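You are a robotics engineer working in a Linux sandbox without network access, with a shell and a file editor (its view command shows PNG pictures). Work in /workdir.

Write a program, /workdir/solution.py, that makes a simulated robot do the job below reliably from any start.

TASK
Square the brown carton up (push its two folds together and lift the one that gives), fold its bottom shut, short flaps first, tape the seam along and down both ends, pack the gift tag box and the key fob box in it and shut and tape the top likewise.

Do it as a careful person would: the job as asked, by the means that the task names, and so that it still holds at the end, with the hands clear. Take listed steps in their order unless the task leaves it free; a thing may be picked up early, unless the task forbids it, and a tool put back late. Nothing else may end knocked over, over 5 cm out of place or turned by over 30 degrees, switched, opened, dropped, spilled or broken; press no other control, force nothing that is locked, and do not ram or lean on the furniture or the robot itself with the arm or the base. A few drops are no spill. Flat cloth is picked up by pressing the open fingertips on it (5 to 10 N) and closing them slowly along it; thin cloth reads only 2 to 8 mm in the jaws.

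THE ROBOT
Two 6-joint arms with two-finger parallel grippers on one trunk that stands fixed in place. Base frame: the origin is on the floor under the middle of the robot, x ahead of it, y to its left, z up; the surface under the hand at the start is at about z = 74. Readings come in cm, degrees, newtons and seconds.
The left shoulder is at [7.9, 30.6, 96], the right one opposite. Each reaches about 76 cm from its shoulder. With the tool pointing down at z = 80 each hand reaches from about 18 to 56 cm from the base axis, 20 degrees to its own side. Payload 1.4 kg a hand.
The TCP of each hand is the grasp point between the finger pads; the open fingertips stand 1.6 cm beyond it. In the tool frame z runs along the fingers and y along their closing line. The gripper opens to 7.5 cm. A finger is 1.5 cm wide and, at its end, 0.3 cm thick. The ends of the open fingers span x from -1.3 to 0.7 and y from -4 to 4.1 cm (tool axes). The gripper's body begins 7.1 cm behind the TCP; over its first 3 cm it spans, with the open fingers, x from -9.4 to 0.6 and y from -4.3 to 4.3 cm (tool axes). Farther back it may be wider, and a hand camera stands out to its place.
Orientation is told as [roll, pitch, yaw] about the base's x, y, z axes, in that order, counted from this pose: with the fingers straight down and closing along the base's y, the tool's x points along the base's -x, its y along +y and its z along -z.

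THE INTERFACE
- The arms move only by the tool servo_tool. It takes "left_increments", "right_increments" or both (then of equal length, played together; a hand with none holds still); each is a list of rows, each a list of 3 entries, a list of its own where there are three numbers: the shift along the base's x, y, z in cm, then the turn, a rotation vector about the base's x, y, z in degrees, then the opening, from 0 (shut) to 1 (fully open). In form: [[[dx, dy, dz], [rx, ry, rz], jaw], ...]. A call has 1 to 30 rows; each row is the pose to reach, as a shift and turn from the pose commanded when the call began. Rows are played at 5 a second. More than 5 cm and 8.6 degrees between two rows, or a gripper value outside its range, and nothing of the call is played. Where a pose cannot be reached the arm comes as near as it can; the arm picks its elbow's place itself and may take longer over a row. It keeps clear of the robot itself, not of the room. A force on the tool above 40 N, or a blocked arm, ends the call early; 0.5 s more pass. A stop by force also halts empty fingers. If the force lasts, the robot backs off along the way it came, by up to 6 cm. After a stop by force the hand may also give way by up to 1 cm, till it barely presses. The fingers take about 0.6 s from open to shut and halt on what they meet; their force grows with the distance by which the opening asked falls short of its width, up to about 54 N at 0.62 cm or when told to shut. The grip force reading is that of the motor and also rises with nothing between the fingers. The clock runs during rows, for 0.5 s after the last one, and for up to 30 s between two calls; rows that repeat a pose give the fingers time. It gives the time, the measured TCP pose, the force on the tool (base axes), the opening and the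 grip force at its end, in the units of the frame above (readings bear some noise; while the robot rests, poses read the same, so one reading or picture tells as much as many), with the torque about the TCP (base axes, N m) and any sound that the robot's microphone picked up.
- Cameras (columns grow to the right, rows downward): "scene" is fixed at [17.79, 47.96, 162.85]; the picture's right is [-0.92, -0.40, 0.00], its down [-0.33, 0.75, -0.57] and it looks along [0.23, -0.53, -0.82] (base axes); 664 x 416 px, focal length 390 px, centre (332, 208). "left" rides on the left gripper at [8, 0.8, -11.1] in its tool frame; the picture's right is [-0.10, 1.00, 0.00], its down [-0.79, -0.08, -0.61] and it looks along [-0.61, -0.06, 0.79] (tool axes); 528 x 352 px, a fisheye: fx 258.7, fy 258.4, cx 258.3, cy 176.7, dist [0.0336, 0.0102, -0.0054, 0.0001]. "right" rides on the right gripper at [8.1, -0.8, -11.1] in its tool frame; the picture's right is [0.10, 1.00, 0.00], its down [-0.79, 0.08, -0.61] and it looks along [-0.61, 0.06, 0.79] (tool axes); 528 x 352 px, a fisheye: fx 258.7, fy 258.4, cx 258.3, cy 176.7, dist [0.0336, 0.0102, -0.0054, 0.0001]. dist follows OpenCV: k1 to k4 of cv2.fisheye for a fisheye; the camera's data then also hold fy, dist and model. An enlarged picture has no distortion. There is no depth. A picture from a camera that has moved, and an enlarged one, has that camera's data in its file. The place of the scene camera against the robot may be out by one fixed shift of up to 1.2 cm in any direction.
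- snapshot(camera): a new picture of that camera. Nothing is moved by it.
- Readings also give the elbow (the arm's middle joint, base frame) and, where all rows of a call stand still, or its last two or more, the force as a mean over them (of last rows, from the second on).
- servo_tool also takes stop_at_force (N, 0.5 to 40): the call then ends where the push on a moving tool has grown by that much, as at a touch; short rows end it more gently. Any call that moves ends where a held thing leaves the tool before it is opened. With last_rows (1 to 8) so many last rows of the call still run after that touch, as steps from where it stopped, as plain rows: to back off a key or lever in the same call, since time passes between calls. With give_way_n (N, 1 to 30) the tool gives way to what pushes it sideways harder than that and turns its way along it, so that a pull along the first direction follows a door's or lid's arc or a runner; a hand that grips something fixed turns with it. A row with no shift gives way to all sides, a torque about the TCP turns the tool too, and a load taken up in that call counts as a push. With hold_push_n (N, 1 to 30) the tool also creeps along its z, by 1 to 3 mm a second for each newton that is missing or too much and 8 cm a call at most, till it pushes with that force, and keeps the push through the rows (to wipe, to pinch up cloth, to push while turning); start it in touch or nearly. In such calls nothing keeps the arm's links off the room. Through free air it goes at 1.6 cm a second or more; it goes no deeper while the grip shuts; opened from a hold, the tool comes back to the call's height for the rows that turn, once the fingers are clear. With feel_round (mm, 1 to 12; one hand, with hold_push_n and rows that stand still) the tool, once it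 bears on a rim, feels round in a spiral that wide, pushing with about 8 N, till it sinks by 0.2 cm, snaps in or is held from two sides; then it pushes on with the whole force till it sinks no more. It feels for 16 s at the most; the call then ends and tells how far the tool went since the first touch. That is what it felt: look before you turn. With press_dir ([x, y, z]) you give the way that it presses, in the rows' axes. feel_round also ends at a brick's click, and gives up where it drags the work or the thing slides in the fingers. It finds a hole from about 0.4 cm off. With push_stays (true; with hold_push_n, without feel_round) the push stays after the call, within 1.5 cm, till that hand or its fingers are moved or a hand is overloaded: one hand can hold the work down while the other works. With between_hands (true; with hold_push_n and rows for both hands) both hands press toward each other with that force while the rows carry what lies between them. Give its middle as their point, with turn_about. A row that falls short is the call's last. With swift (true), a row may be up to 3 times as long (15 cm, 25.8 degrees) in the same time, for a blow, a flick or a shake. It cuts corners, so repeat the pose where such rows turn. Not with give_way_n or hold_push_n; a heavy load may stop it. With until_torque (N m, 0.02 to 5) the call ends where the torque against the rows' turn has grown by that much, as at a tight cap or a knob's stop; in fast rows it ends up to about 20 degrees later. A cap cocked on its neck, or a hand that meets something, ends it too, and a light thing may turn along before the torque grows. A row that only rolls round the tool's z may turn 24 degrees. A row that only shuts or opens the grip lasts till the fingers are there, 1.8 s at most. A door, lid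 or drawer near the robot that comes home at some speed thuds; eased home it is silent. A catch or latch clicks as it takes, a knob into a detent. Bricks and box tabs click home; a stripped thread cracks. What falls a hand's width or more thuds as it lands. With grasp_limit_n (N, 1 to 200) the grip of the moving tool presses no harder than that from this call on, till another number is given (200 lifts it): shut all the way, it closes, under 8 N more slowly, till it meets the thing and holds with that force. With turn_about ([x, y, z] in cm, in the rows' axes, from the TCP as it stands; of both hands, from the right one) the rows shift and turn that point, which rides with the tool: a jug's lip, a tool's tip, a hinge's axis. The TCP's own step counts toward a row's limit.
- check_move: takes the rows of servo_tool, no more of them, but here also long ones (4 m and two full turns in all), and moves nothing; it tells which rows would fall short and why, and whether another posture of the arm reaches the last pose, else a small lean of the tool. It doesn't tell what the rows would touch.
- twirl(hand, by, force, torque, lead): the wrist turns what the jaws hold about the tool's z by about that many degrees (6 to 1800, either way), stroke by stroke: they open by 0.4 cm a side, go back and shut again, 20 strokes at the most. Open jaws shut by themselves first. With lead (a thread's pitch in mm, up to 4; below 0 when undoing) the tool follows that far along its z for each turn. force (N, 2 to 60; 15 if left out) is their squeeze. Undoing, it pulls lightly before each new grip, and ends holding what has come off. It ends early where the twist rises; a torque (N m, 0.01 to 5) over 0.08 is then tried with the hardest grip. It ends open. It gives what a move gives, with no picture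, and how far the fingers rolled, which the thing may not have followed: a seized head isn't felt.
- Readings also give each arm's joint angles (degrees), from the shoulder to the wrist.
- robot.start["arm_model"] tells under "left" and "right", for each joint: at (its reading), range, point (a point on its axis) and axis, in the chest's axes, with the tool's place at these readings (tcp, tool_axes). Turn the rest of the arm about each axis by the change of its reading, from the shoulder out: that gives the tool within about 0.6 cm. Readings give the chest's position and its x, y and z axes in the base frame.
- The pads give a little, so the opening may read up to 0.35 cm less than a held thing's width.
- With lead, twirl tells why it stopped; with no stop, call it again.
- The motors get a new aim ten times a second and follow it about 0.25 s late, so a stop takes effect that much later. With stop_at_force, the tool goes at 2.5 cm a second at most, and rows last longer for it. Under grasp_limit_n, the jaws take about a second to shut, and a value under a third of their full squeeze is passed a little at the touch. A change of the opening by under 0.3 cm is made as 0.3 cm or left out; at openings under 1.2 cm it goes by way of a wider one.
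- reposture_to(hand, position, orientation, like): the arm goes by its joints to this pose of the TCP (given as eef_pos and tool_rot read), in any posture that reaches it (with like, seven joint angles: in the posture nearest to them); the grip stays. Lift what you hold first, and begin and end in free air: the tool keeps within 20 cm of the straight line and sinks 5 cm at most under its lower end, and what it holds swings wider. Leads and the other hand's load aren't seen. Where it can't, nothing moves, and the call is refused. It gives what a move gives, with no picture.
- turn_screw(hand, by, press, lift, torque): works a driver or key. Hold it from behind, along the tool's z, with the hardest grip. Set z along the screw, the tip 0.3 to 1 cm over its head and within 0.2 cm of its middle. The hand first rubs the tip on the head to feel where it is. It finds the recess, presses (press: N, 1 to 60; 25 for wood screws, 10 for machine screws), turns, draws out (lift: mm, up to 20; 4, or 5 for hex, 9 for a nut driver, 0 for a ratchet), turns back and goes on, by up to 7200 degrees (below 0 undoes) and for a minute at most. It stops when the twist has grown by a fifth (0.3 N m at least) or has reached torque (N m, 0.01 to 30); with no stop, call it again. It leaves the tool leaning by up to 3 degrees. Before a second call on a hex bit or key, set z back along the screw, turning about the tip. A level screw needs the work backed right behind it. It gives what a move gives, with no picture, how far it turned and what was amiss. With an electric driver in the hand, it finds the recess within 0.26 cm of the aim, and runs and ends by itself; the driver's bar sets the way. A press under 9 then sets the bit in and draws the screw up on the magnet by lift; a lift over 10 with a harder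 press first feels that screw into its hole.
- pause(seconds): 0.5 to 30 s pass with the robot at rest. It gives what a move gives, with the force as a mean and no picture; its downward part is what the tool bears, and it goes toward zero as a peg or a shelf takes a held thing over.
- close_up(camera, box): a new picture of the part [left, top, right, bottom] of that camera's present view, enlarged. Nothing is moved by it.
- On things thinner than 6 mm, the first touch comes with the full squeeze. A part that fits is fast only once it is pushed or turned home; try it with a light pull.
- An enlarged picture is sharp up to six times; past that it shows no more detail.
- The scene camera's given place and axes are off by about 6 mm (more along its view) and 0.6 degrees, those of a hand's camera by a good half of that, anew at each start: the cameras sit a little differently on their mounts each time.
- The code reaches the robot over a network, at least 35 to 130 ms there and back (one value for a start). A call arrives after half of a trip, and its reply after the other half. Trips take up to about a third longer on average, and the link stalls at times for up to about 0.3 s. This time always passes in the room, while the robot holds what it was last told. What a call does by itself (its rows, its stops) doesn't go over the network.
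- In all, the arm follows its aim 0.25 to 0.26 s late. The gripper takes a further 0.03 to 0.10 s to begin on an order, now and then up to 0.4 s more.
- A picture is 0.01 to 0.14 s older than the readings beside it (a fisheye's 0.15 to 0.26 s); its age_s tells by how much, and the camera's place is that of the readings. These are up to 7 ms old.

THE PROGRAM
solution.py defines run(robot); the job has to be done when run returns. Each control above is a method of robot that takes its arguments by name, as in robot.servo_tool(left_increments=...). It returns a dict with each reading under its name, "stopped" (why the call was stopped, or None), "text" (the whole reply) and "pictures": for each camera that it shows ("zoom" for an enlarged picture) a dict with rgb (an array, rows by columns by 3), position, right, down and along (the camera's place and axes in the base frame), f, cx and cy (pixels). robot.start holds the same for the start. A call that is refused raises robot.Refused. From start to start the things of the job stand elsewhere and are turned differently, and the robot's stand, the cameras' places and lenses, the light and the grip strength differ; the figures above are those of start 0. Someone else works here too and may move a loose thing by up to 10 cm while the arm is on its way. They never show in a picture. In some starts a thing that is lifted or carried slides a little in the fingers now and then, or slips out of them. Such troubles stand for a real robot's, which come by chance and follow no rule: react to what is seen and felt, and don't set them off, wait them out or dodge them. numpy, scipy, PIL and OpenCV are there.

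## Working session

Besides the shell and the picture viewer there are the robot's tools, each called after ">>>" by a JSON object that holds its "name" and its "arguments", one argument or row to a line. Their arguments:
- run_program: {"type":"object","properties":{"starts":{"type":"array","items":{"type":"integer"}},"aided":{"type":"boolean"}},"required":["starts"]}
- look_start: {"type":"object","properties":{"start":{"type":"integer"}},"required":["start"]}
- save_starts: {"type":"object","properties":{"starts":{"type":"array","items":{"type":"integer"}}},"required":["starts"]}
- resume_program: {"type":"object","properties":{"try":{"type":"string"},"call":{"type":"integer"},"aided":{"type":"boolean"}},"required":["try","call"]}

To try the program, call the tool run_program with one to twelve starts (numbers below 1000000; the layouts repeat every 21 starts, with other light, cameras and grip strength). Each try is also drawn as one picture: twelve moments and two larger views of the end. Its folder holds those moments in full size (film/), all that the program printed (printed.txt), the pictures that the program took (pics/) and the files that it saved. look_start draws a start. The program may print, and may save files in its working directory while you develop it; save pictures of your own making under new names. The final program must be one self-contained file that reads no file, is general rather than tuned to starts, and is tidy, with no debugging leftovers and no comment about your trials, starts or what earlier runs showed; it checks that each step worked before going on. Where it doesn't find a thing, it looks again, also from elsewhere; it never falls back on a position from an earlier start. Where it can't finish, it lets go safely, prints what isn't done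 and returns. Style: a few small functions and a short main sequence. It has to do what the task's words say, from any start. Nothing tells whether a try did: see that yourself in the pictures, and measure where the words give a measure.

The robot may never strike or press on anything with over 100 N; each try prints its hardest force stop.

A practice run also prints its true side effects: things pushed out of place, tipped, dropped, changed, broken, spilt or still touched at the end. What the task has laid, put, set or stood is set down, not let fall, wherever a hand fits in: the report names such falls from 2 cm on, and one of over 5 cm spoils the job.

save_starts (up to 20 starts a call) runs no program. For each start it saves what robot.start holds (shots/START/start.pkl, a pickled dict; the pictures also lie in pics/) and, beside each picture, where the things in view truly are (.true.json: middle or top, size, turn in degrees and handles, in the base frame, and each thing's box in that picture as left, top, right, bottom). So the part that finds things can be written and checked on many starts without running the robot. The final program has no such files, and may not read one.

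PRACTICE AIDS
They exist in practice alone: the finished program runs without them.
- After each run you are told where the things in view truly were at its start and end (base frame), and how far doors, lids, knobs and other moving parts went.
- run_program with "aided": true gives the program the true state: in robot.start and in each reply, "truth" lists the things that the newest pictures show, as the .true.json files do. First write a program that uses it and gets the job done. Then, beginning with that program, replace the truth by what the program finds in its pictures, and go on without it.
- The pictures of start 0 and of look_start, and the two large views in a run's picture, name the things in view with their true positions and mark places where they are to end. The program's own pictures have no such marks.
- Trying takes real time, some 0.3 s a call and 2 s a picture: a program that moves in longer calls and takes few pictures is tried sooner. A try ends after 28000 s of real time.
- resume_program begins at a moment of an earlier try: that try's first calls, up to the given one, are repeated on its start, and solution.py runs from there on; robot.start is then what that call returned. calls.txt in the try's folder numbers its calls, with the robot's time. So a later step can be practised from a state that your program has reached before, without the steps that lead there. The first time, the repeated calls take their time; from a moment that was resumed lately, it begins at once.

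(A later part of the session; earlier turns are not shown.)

View /workdir/tmp/m.png

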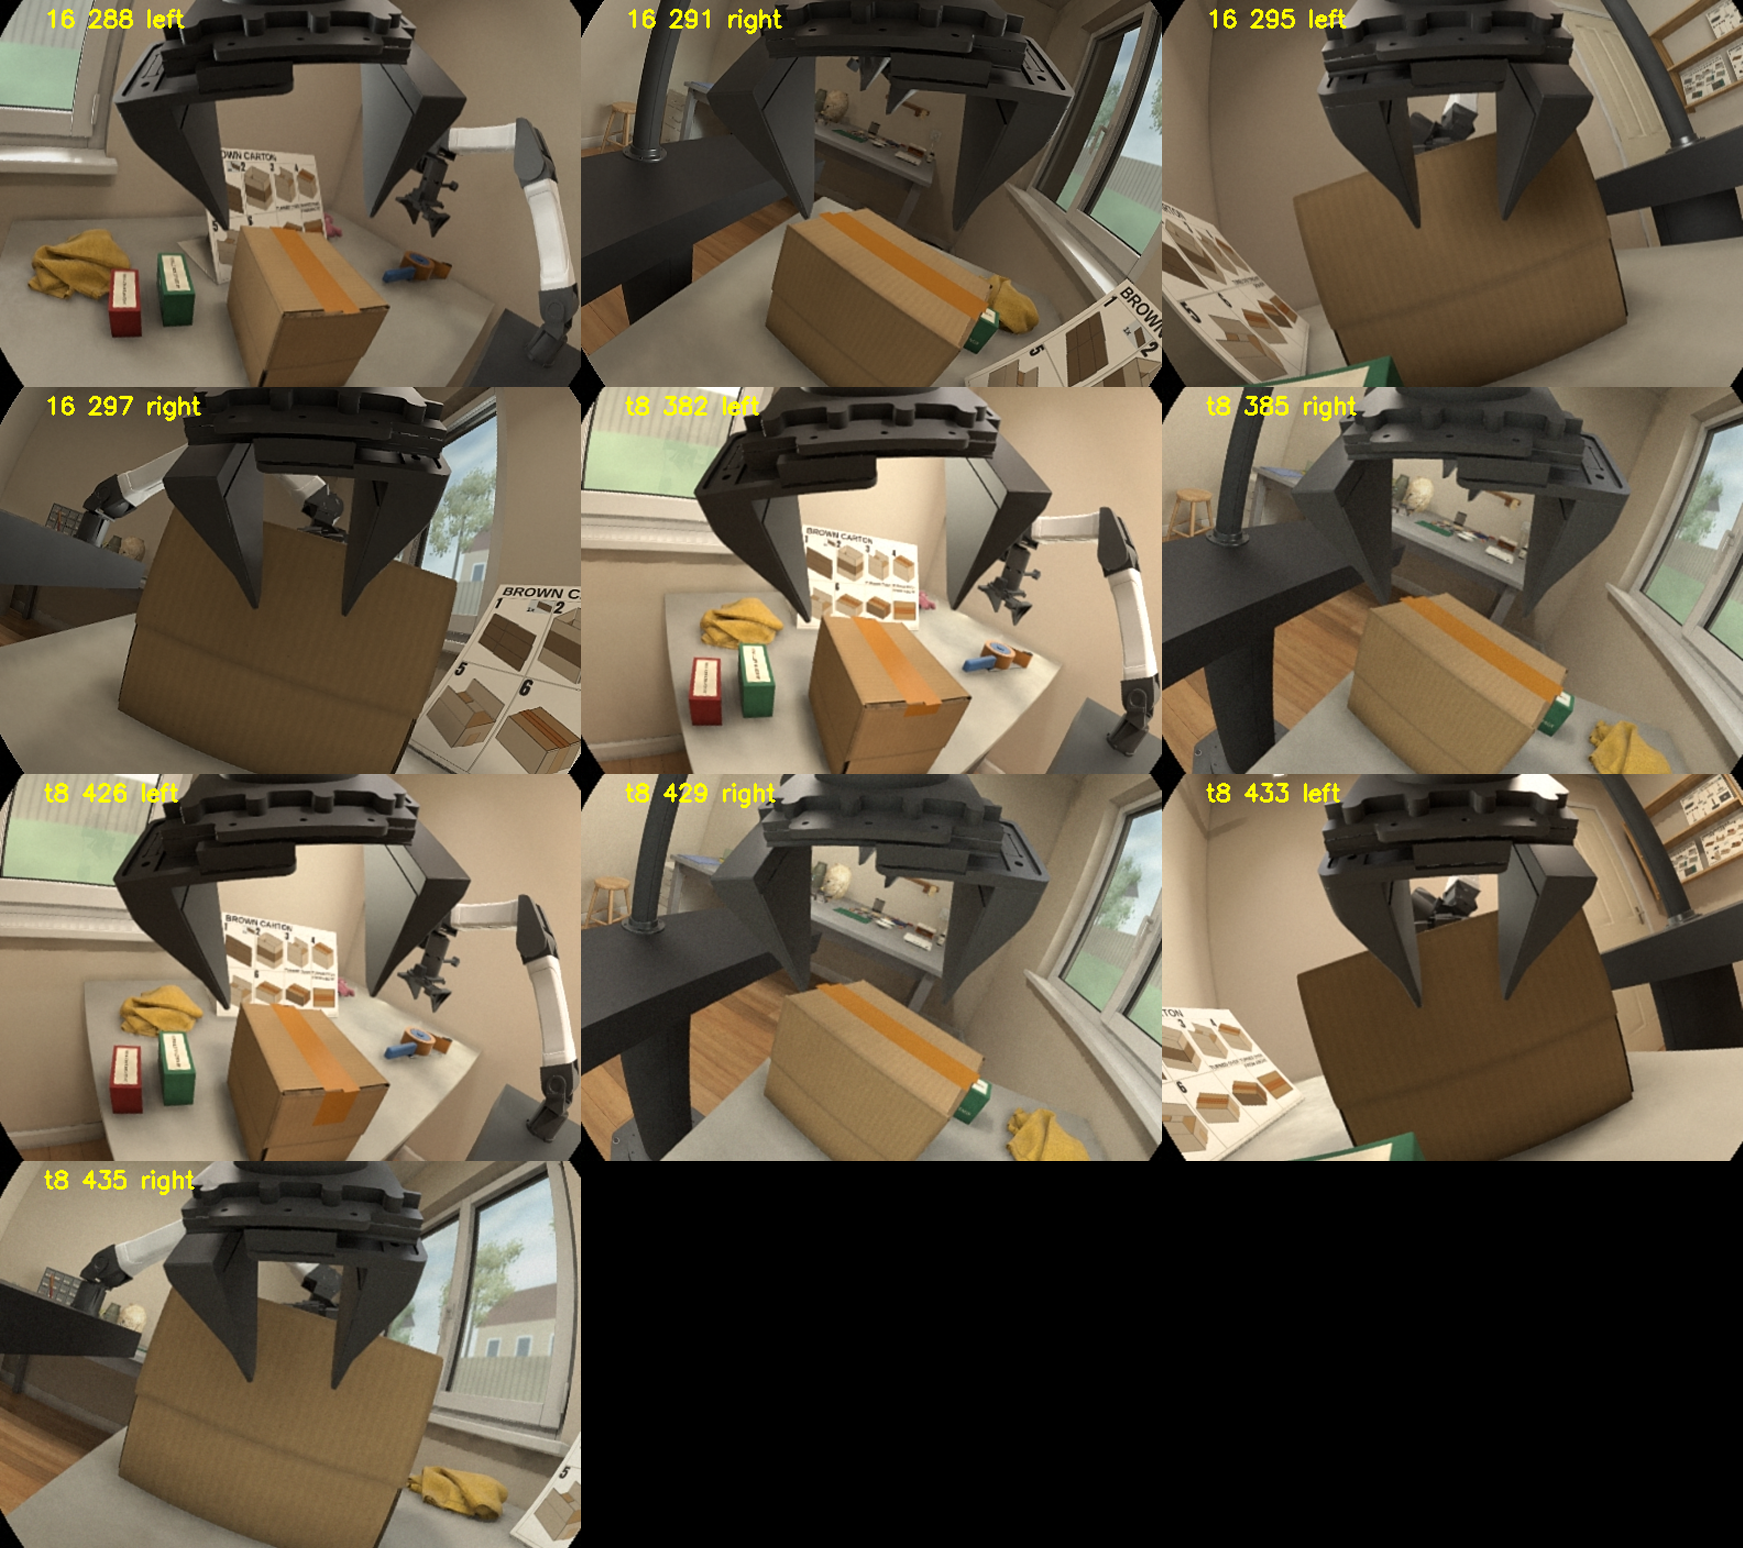

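```bash
cd /workdir; ls; wc -l prog/*; cat b.sh; cat rs.sh; cat lg.sh
```

```text
b.sh
dev
dry.py
dry2.sh
exp
fit2.py
fit3.py
fitcam.py
last.sh
lg.sh
mk.sh
mont.py
pic.py
pics
pr.sh
prog
rs.sh
runs
shots
solution.py
src
start0
td.py
tmp
  283 prog/a_model.py
  219 prog/b_rig.py
  250 prog/c_see.py
  119 prog/d_handle.py
  429 prog/e_carton.py
   68 prog/f_main.py
 1368 total
#!/bin/bash
# b.sh [hook.py ...] : solution.py = prog/*.py + hooks
cd /workdir; cat prog/*.py > solution.py
for f in "$@"; do cat "$f" >> solution.py; done
python3 -m pyflakes solution.py 2>/dev/null; python3 -c "compile(open('solution.py').read(),'s','exec')"
#!/bin/bash
# rs.sh RUN CALL 'python: ONLY = ...' : build for resume_program
cd /workdir; python3 - "$@" > tmp/_resume.py <<'P'
import sys,pickle
S=pickle.load(open(f'runs/{sys.argv[1]}/states.pkl','rb'))
print('RESUME =',repr(S[int(sys.argv[2])])); print(sys.argv[3])
P
./b.sh dev/hook.py tmp/_resume.py
#!/bin/bash
# lg.sh RUN [from-call] [to-call] [width]
cd /workdir; awk -v a=${2:-0} -v b=${3:-9999} '{n=substr($1,2)+0; if(n>=a&&n<=b) print}' runs/$1/log.txt | sed 's/ tilt0//; s/  */ /g; s/\[ /[/g; s/ \]/]/g; s/ carton \[/ [/' | cut -c1-${4:-190}
```

```bash
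cd /workdir; cat prog/e_carton.py
```

```text
# ---------------------------------------------------------------- squaring the carton and turning it over

SQUARING, MIDDLE, CREASING = vec(40, -9, -90), vec(42.5, -1, 90), vec(51.5, -19.5, 97.5)
TAPING, STAGING, GUN_REST = vec(45.2, -2.2, 163), vec(43, 21, 0), vec(47, -46, -102)
TUBES = [Form("lying", 72), Form("lying", 40)]


def slide(rig, goal, spots):
    """Presses on the flat carton, with each arm at its spot along it, and drags it to the goal."""
    def press(arm, pose, lift=0, push=NONE):
        heading = bearing(Frame(start)(spots[arm], 0, 0) - arm.shoulder) + pose[2] - start[2]
        return fingertip(Frame(pose, 1.2 + lift)(spots[arm], 0, 0), aim(heading, 16), .7, push)

    def drag(arm):
        pull = unit(press(arm, goal).p - press(arm, start).p) * 2.2
        return [press(arm, start), press(arm, start, 0, -6 * Z),
                *(press(arm, pose, 0, pull - 6 * Z) for pose in between(start, goal)),
                press(arm, goal, 0, -6 * Z), press(arm, goal), press(arm, goal, 4)]
    start = rig.carton.pose
    rig.travel({arm: press(arm, start, 7) for arm in spots})
    confirm(rig.carton, spots)
    rig.move({arm: drag(arm) for arm in spots})
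    rig.carton.pose = goal


def lay_out(rig):
    """Lays the flat carton straight in the middle."""
    carton = rig.carton
    for _ in tries("lay the carton straight", lambda: near(carton.pose, SQUARING, 1.8, 4), 5):
        with careful(rig):
            if length(carton.pose[:2] - SQUARING[:2]) > 5:
                rig.left.travel(rig.left.home)
                slide(rig, vec(*SQUARING[:2], carton.pose[2]), {rig.right: 0})
            else:
                slide(rig, SQUARING, {rig.left: -13, rig.right: 13})
        find(carton, rig.arms)


def leaning(arm, C, tip, lean=35, push=NONE):
    """Shut fingers that lean outward, with their flat side toward a fold."""
    return fingertip(tip, rot(C.V, -arm.side * lean) @ aim(C.azimuth + 90, 0), 0, push)


def meet_folds(rig, C, height):
    """Sets the left tip on the table at the left fold, and the right one that much higher at the right fold."""
    def beside(arm, gap, z, push=0):
        return leaning(arm, C, C(-arm.side * (HALF_LENGTH + HALF_WIDTH + gap), 0, level[arm] + z), push=-Z * push)
    level = dict.fromkeys(rig.arms, 0.0)
    rig.travel({arm: beside(arm, 1.7, 9) for arm in rig.arms})
    confirm(rig.carton, rig.arms)
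    rig.both(beside, (1.7, 1.5), step=2)
    rig.both(beside, (1.7, 0), (1.7, 0, 5), step=.5)
    wanted = {rig.left: rig.left.tip()[2] + .05, rig.right: rig.right.tip()[2] + height}
    level = {arm: z - TABLE for arm, z in wanted.items()}
    rig.both(beside, (1.7, .4), step=.5)
    for _ in range(4):
        rig.both(beside, (1.1, 0), step=.5, rest=1)
        misses = {arm: z - arm.tip()[2] for arm, z in wanted.items()}
        if max(map(abs, misses.values())) < .05:
            break
        level = {arm: level[arm] + .9 * miss for arm, miss in misses.items()}
    rig.move({rig.left: [beside(rig.left, -.6, 0, 1)], rig.right: [beside(rig.right, -.6, 0)]}, step=.3)


def push_folds(rig, height):
    """Pushes the folds together, lifts the right one and leads it past the upright, as the card springs back."""
    def arc(arm, angle, force, left_lean=35, right_lean=35, radius=15):
        tip = hinge + (C.U * cos(angle) + Z * sin(angle)) * radius
        push = unit(tip - foot) * force
        return leaning(arm, C, foot, left_lean, push - 2 * Z) if arm.side > 0 else leaning(arm, C, tip, right_lean, -push)
    C = Frame(rig.carton.pose)
    meet_folds(rig, C, height)
    foot, hinge, pace = rig.left.tip(), rig.right.tip() - C.U * 15, {"step": .7, "turn": 4}
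    rig.both(arc, (0, 6), (5, 15), **pace)
    rig.both(arc, (5, 22), **pace)
    rig.both(arc, (8, 18), (12, 8, 35, 31), (18, 6, 35, 27), (30, 5, 35, 20), **pace)
    if abs(length(rig.right.tip() - rig.left.tip() + foot - hinge) - 15) > .6:
        rig.both(arc, (15, 4), (0, 2), **pace)
        raise Failed("the fold doesn't give")
    rig.both(arc, (45, 4, 35, 15), (60, 3, 35, 10), (75, 3, 40, 10), (90, 3, 45, 10),
             *((angle, 0, 58, angle / 3 - 20, 14.3) for angle in (90, 100, 110, 120, 130, 138)), **pace)
    rig.call("pause", seconds=6)
    rig.both(arc, *((angle, 0, 58, max(10, angle / 3 - 20), 14.3) for angle in range(130, 50, -10)), step=1.2)
    rig.move({rig.left: [leaning(rig.left, C, foot - C.U * 3 + Z * z, 58) for z in (1, 6)],
              rig.right: [arc(rig.right, angle, 0, 58, 10, 16.5) for angle in (55, 50)]}, step=1.5)
    rig.carton.pose, rig.carton.form = vec(*C(-5.7, 0, 0)[:2], C.azimuth), TUBES[0]


def square_up(rig):
    carton = rig.carton
    for attempt in tries("square the carton up", lambda: carton.form.shear > 58):
        check(carton.form == FLAT, "the carton is only half open")
        lay_out(rig)
        with careful(rig):
            push_folds(rig, (.72, .88, .58, .75)[attempt])
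        find(carton, rig.arms, [*TUBES, FLAT])


Quarter = namedtuple("Quarter", "line half below ahead way start end")
# The line between the hands as a pose in the carton's frame, half the width there, how far below and ahead of
# that line the edge is that must clear the table, the way round, and where the line is before and after.
QUARTERS = {
    "lying": Quarter(Z * 180, HALF_LENGTH, HALF_WIDTH + CARD, HALF_HEIGHT + FLAP, 1, vec(43.5, -4.5, 90), MIDDLE),
    "standing": Quarter(Z * -90, HALF_WIDTH, 12, HALF_LENGTH + CARD, -1, vec(44.5, -2, 90), vec(44, -2, 90)),
    "on end": Quarter(vec(-2.2, 0, -90), HALF_WIDTH, HALF_LENGTH + CARD, HALF_HEIGHT + 2.5, -1, vec(44.5, -2, 90),
                      vec(44.5, -2, 90))}


def squeeze_line(carton, quarter):
    return vec(*Frame(carton.pose)(*quarter.line[:2], 0)[:2], wrap(carton.pose[2] + quarter.line[2], 90, 180))


def clamping(arm, quarter, F, pitch, tilt, gap, force):
    """The two fingertips of a hand on a wall, or a gap off it."""
    R, tip = rot(F.U, pitch) @ aim(F.azimuth + 90 + 90 * arm.side, tilt), F(arm.side * (quarter.half + CARD + gap), 0, 0)
    return Goal(tip - R @ vec(-.6, 0, 1.6), R, quarter.half / 13, [(tip, F.U * arm.side * force)])


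def centre(rig, quarter):
    """Takes the carton between both hands and slides it straight in front of the robot."""
    def way(arm, tilt):
        stages = [(start, 4, 0), (start, 1, 0), *((pose, 0, 4) for pose in between(start, end)), (end, 0, 0), (end, 4, 0)]
        return [clamping(arm, quarter, Frame(pose, quarter.below + 1), -13, tilt, *stage) for pose, *stage in stages]
    carton, start = rig.carton, squeeze_line(rig.carton, quarter)
    slant = (90 - carton.form.shear) * (carton.form.stance == "lying")  # the lower fingertips meet leaning walls askew
    end = quarter.start - Z * slant / 4
    tilt = max(range(70, 39, -10), key=lambda tilt: min(2, *(arm.slack(way(arm, tilt)) for arm in rig.arms)))
    rig.travel({arm: way(arm, tilt)[0] for arm in rig.arms})
    confirm(carton, rig.arms)
    rig.move({arm: way(arm, tilt) for arm in rig.arms}, step=.8)
    carton.pose = carton.pose + quarter.start - start


def tumbling(arm, quarter):
    """The way of one hand as the two squeeze the carton and give it a quarter turn about the line between them."""
    def clamp(twist, share, lift, gap, force):
        height = quarter.below * cos(90 * share) + quarter.ahead * sin(90 * share) + lift
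        pitch = twist + quarter.way * (share - .5) * 86
        return clamping(arm, quarter, Frame(start + (end - start) * share, height), pitch, 76.5 - 3 * gap, gap, force)
    start, end = squeeze_line(arm.rig.carton, quarter), quarter.end
    stages = [(0, 0, 4, 0), (0, 0, 1.5, 0), (0, 0, 0, 7.5), *((share, 1.3, 0, 6) for share in np.linspace(0, 1, 7)),
              (1, -.1, 0, 6), (1, 0, 0, 0), (1, 0, 1, 0), (1, 0, 4, 0)]
    return max(([clamp(twist, *stage) for stage in stages] for twist in range(-38, 0, 5)), key=arm.slack)


def tumble(rig, ways):
    rig.travel({arm: way[0] for arm, way in ways.items()})
    confirm(rig.carton, rig.arms)
    for first, last, step in ((1, 3, .7), (3, 10, .8), (10, 13, .5), (13, 14, 1.5)):
        rig.move({arm: way[first:last] for arm, way in ways.items()}, step=step, turn=4)


def turn_to(rig, form, azimuth):
    """Gives the carton the quarter turn that leads to a form."""
    carton, before = rig.carton, rig.carton.form
    quarter = QUARTERS[before.stance]
    for _ in tries("turn the carton", lambda: carton.form.stance == form.stance, 6):
        with careful(rig):
            ways = {arm: tumbling(arm, quarter) for arm in rig.arms}
            within_reach = all(arm.slack(way) > 1 for arm, way in ways.items())
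            if within_reach and near(squeeze_line(carton, quarter), quarter.start, 3, 8):
                tumble(rig, ways)
                carton.pose, carton.form = vec(*quarter.end[:2], azimuth), form
            else:
                centre(rig, quarter)
        find(carton, rig.arms, [before, form])


# ---------------------------------------------------------------- folding the flaps

Pinch = namedtuple("Pinch", "side tilt deep")
FAR_END, NEAR_END = Pinch(-1, 74, 2.2), Pinch(1, 74, 2.2)


def seam(carton, pose=None):
    """The frame of the seam: U runs along it, at the height of the long flaps' hinges."""
    return Frame(carton.pose if pose is None else pose, carton.form.solids[0].centre[2] + HALF_HEIGHT)


def fold_of(carton, pinch):
    return carton.form.near if pinch.side > 0 else carton.form.far


def pinching(C, pinch, fold, out=0.0, lift=0.0, jaw=None):
    """The left hand on a long flap, reaching in from its end, or that far out beyond its edge."""
    Q = rot(C.U, pinch.side * fold)
    R = Q @ aim(C.azimuth + 180, pinch.tilt)
    on_flap = vec(HALF_LENGTH - .3 - pinch.deep, pinch.side * CARD / 2, 5 + out)
    return Goal(C(0, pinch.side * HALF_WIDTH, lift) + Q @ C.axes @ on_flap - R @ Z * 1.6, R, jaw)


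def take_flap(rig, pinch):
    left, carton, fold = rig.left, rig.carton, fold_of(rig.carton, pinch)
    left.travel(pinching(seam(carton), pinch, fold, out=5, jaw=.5))
    confirm(carton, [left])
    left.move(*(pinching(seam(carton), pinch, fold, out) for out in (4.5, 0)))
    left.grip(0)
    check(.12 < left.gap() < .6, "the flap isn't in the fingers")


def leave_flap(rig, pinch):
    rig.left.grip(.45)
    rig.left.move(pinching(seam(rig.carton), pinch, fold_of(rig.carton, pinch), out=4.5), step=1.5)


def dragging(carton, pinch, goal):
    poses, fold = between(carton.pose, goal), fold_of(carton, pinch)
    return [pinching(seam(carton, pose), pinch, fold, lift=.4) for pose in poses] + [pinching(seam(carton, goal), pinch, fold)]


def drag_by_flap(rig, pinch, goal):
    rig.left.move(*dragging(rig.carton, pinch, goal), step=1.2, turn=5)
    rig.carton.pose = goal.copy()


def place_carton(rig, goal, distance=1.5, angle=4):
    """Slides the open carton to a pose by one of its long flaps."""
    def ease(pinch):
        goals = dragging(carton, pinch, goal)
        return min(rig.left.slack(goals) / 8, rig.left.room(goals, 0, carton).min() / 2, 1)
    carton = rig.carton
    for _ in tries("put the carton in its place", lambda: near(carton.pose, goal, distance, angle)):
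        with careful(rig):
            rig.right.travel(rig.right.home)
            middles = [Pinch(side, tilt, 8) for tilt in (45, 55) for side in (-1, 1)]
            pinch = max(middles * (carton.form.far < 12) + [NEAR_END, FAR_END], key=ease)
            take_flap(rig, pinch)
            drag_by_flap(rig, pinch, goal)
            leave_flap(rig, pinch)
        find(carton, rig.arms)


def on_short_flap(arm, C, fold, radius, tilt, load=1.0, v=0.0):
    """A fingertip on the short flap of the arm's side, pushing as hard as the crease resists."""
    force = load * ((.14 * fold + 2.7) / radius + (fold > 85)) * (fold > 0)
    out, face = Z * cos(fold) - C.U * arm.side * sin(fold), Z * sin(fold) + C.U * arm.side * cos(fold)
    tip = C(arm.side * HALF_LENGTH, v, -CARD) + out * radius + face * CARD
    return fingertip(tip, aim(C.azimuth - 90 - arm.side * (93 - tilt / 4), tilt), 0, -face * force)


def fold_short_flaps(rig, packed):
    """Bends the short flaps far in, so that they stay flat; over the boxes the right one is only held down."""
    def stages(arm, *steps):
        return [on_short_flap(arm, C, *step, v=2.5 * packed) for step in steps]
    C, held = seam(rig.carton), (95, 5, 32)
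    rig.travel({arm: stages(arm, (-35, 9, 55))[0] for arm in rig.arms})
    confirm(rig.carton, rig.arms)
    flat = [(-20, 6.5, 55), (0, 6, 55), (20, 6, 55), (40, 6, 50), (60, 5.5, 45), (90, 5.5, 32)]
    beyond = [(110, 5.5, 26), (135, 5.5, 20), (150, 6, 15), (167, 6.3, 12)]
    back = [(150, 6, 15, .8), (135, 5.5, 20, .6), (110, 5.5, 26, .3), (95, 5, 32, .3)]
    rig.move({rig.left: stages(rig.left, *flat, *beyond),
              rig.right: stages(rig.right, *flat, *([held] * 4 if packed else beyond))})
    rig.call("pause", seconds=10)
    rig.move({rig.left: stages(rig.left, *back), rig.right: stages(rig.right, *([held] * 4 if packed else back))})
    rig.left.move(*stages(rig.left, (85, 5.5, 32, 0), (40, 7, 35, 0), (-10, 11, 45, 0)), step=1.5)
    rig.carton.form = rig.carton.form._replace(short=98)


def crease(rig, pinch, folds):
    """Rolls the pinched flap about its hinge."""
    rig.left.move(*(pinching(seam(rig.carton), pinch, fold) for fold in folds))
    rig.carton.form = rig.carton.form._replace(**{"near" if pinch.side > 0 else "far": folds[-1]})


def set_crease(rig, pinch):
    """Bends the pinched flap flat, so that it stays leaning in."""
    crease(rig, pinch, (45, 60, 72, 85))
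    rig.call("pause", seconds=5)
    crease(rig, pinch, (70, 55, 43))


def fold_flaps(rig, packed):
    """Folds the short flaps in and creases the long ones, so that they lean in over them."""
    carton = rig.carton
    for _ in tries("fold the short flaps and the far one", lambda: carton.form.short > 80 and carton.form.far > 30):
        place_carton(rig, MIDDLE, 2, 4)
        with careful(rig):
            if carton.form.short < 80 or packed:
                fold_short_flaps(rig, packed)
                find(carton, [rig.left], [carton.form, carton.form._replace(short=40)])
                check(carton.form.short > 80, "a short flap has sprung up")
            take_flap(rig, FAR_END)
            crease(rig, FAR_END, (15, 32))
            back_off(rig.right, 9)
            rig.right.travel(rig.right.home)
            drag_by_flap(rig, FAR_END, CREASING)
            set_crease(rig, FAR_END)
            leave_flap(rig, FAR_END)
        find(carton, rig.arms, [carton.form._replace(far=fold) for fold in (40, 5)])
    for _ in tries("crease the near flap", lambda: carton.form.near > 30):
        with careful(rig):
            rig.right.travel(rig.right.home)
            take_flap(rig, NEAR_END)
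            drag_by_flap(rig, NEAR_END, CREASING)
            crease(rig, NEAR_END, (15, 30))
            set_crease(rig, NEAR_END)
            drag_by_flap(rig, NEAR_END, TAPING)
            leave_flap(rig, NEAR_END)
        find(carton, rig.arms, [carton.form._replace(near=fold) for fold in (40, 5)])


# ---------------------------------------------------------------- taping and packing

WALL, TOP = HALF_LENGTH + 1.45, 1.5  # where the roller's axis is as it runs on an end wall and on the top


def rolling(gun, grasp, C, u, z, slope, push=NONE):
    """The right hand with the gun's roller at a place of the seam, and its handle at a slope toward U."""
    frame = Frame(NONE)
    frame.axes = np.column_stack([-C.U * cos(slope) - Z * sin(slope), Z * cos(slope) - C.U * sin(slope), C.V])
    frame.origin = C(u, 0, z) - frame.axes @ ROLLER
    return holding(gun, grasp, frame, (C(u, 0, z), -push))


def taping_grasp(rig):
    """The grasp on the gun's handle that leaves the arm most play at both ends of the carton."""
    def play(grasp):
        ends = (-WALL - 2.5, -4.6, 87), (-WALL, TOP, 87), (WALL, -5.8, 44, -C.U * 6), (WALL + 2.5, -5.5, 44)
        return rig.right.slack([rolling(rig.gun, grasp, C, *end) for end in ends])
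    C = seam(rig.carton)
    return max(((vec(3, 0, 2.4), aim(0, tilt, 180)) for tilt in range(0, 19, 3)), key=play)


def astride(C, u, z, gap, push=NONE):
    """The left hand with one fingertip on each long flap."""
    return fingertip(C(u, 0, z), aim(C.azimuth + 180, np.interp(z, (1, 9), (20, 36))), gap / OPENING, push)


def backing(C, z, press=0):
    """A left fingertip on the far part of the top, beside the seam."""
    return fingertip(C(-2.5, -4.8, z), aim(-60, 32), 0, -Z * press)


def shut_flaps(rig):
    """Presses both long flaps down with the left hand, which stays on them."""
    carton, C = rig.carton, seam(rig.carton)
    rig.left.travel(astride(C, 2.5, 10, 7.5))
    confirm(carton, [rig.left])
    stages = (5.6, 7.5, 0), (4.5, 6, 4), (3, 4.5, 9), (1.5, 3.5, 14), (.4, 3, 20)
    rig.left.move(*(astride(seam(carton), 1.5, z, gap, -Z * force) for z, gap, force in stages), step=.7)
    check(C.of(rig.left.tip())[2] < 1.2, "the long flaps don't go down")
    carton.form = carton.form._replace(far=90, near=90)


def run_tape(rig):
    """Rolls the tape up the far end, along the seam and down the near end, while the left hand holds the carton."""
    def roll(*stages, step=.5):
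        rig.right.move(*(rolling(rig.gun, rig.right.grasp, C, *stage) for stage in stages), step=step)
    C, left, force = seam(rig.carton), rig.left, 5.8
    rig.right.travel(rolling(rig.gun, rig.right.grasp, C, -WALL - 2.5, -4.6, 87))
    roll((-WALL - .4, -4.6, 87), (-WALL, -4.6, 87, C.U * force))
    roll((-WALL, .2, 87, C.U * force))
    roll((-WALL, .6, 87, C.U * 2), (-WALL + .3, 1.5, 87), (-11.4, 1.8, 87), (-10.6, 1.7, 87), (-10.5, TOP, 87, -Z * force))
    check(C.of(roller(rig))[2] > .6, "the roller hasn't come over the edge")
    roll((-6.5, TOP, 87, -Z * force))
    left.move(astride(C, 2, -.2, 3, -Z * 8), astride(C, 2, -.2, 3), astride(C, 3, 1.5, 3), astride(C, 14, 4, 3))
    left.travel(fingertip(C(12, -22, 10), aim(-60, 35)))
    roll((-3, TOP, 76, -Z * force), (4, TOP, 50, -Z * force), (9.6, TOP, 44, -Z * force))
    left.travel(backing(C, 3))
    left.move(*(backing(C, .3, press) for press in (0, 18)), step=.8)
    roll((9.8, TOP, 44), (11.6, 1.6, 44), (WALL, .8, 44), (WALL + .1, -.3, 44))
    roll((WALL, -.8, 44, -C.U * force), (WALL, -5.8, 44, -C.U * force), (WALL, -5.8, 44))
    roll((WALL + 2.5, -5.5, 44), step=1)
    left.move(*(backing(C, z) for z in (.3, 3)))
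    left.travel(left.home)
    roll((WALL + 5, -4, 60), (WALL + 8, -1, 75), (WALL + 8, 4, 75), step=1.2)


def roller(rig):
    (p, R), (place, axes) = rig.right.pose(), rig.right.grasp
    return p + R @ axes.T @ (ROLLER - place)


def is_shut(carton):
    return min(carton.form.far, carton.form.near) > 78


def tape_shut(rig):
    """Shuts the long flaps and tapes them; each stretch of tape that sticks is heard coming off the roll."""
    carton, leaning_in, stretches = rig.carton, rig.carton.form, 0
    for _ in tries("tape the seam", lambda: is_shut(carton) and stretches >= 15, 3):
        if not is_shut(carton):
            place_carton(rig, TAPING, 2, 6)
        rig.heard.clear()
        with careful(rig):
            shut_flaps(rig)
            find(carton, [rig.right], spans=(4, 4, 14))
            grasp = taping_grasp(rig)
            take(rig.right, rig.gun, grasp)
            rig.right.move(holding(rig.gun, grasp, Frame(rig.gun.pose, 5)))
            run_tape(rig)
            rig.right.travel(holding(rig.gun, grasp, Frame(GUN_REST, 4)))
            put_down(rig.right, GUN_REST)
        stretches = rig.heard.count("rip")
        find(rig.gun, [rig.right])
        find(carton, rig.arms, [leaning_in._replace(far=90, near=90), leaning_in])


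def lower_in(rig, box, grasp, v, way):
    """Lifts the held box over the flaps and sets it in the carton; the way has (u, height, lean, pitch)."""
    def at(u, height, lean, pitch):
        frame = Frame((*C(u, v, 0)[:2], C.azimuth - 90), height)
        frame.axes = rot(C.V, lean) @ rot(C.U, -pitch) @ frame.axes
        return frame
    left, C = rig.left, Frame(rig.carton.pose)
    frames = [Frame(box.pose, 3), at(20, 12, 0, 6), at(19, 22, 0, 14), at(*way[0])]
    left.move(*(holding(box, grasp, frame) for frame in frames), step=2)
    left.move(*(holding(box, grasp, at(*stage)) for stage in way[1:]), grasping(grasp, at(*way[-1])), step=.8)
    check(abs(left.gap() - box.width) < .6, f"the {box.name} has slipped")
    check(length(left.pose()[0] - grasping(grasp, at(*way[-1])).p) < 1.6, f"the {box.name} doesn't go in")
    left.held = None
    rig.things.remove(box)
    left.grip((box.width + .8) / OPENING)
    left.move(*(grasping(grasp, at(*stage)) for stage in way[-2::-1]), step=1.5)


def pack(rig, box, off_centre, tilt, v, way):
    grasp = Z * (box.height + .1) - X * off_centre, aim(0, tilt)
    for _ in tries(f"pack the {box.name}", lambda: box not in rig.things, 3):
        find(box, [rig.left])
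        relocate(rig, box, [rig.left], [STAGING])
        place_carton(rig, MIDDLE, 2, 5)
        box.pose[2] = wrap(box.pose[2], 0, 180)
        with careful(rig):
            take(rig.left, box, grasp)
            lower_in(rig, box, grasp, v, way)
        find(rig.carton, rig.arms)
```

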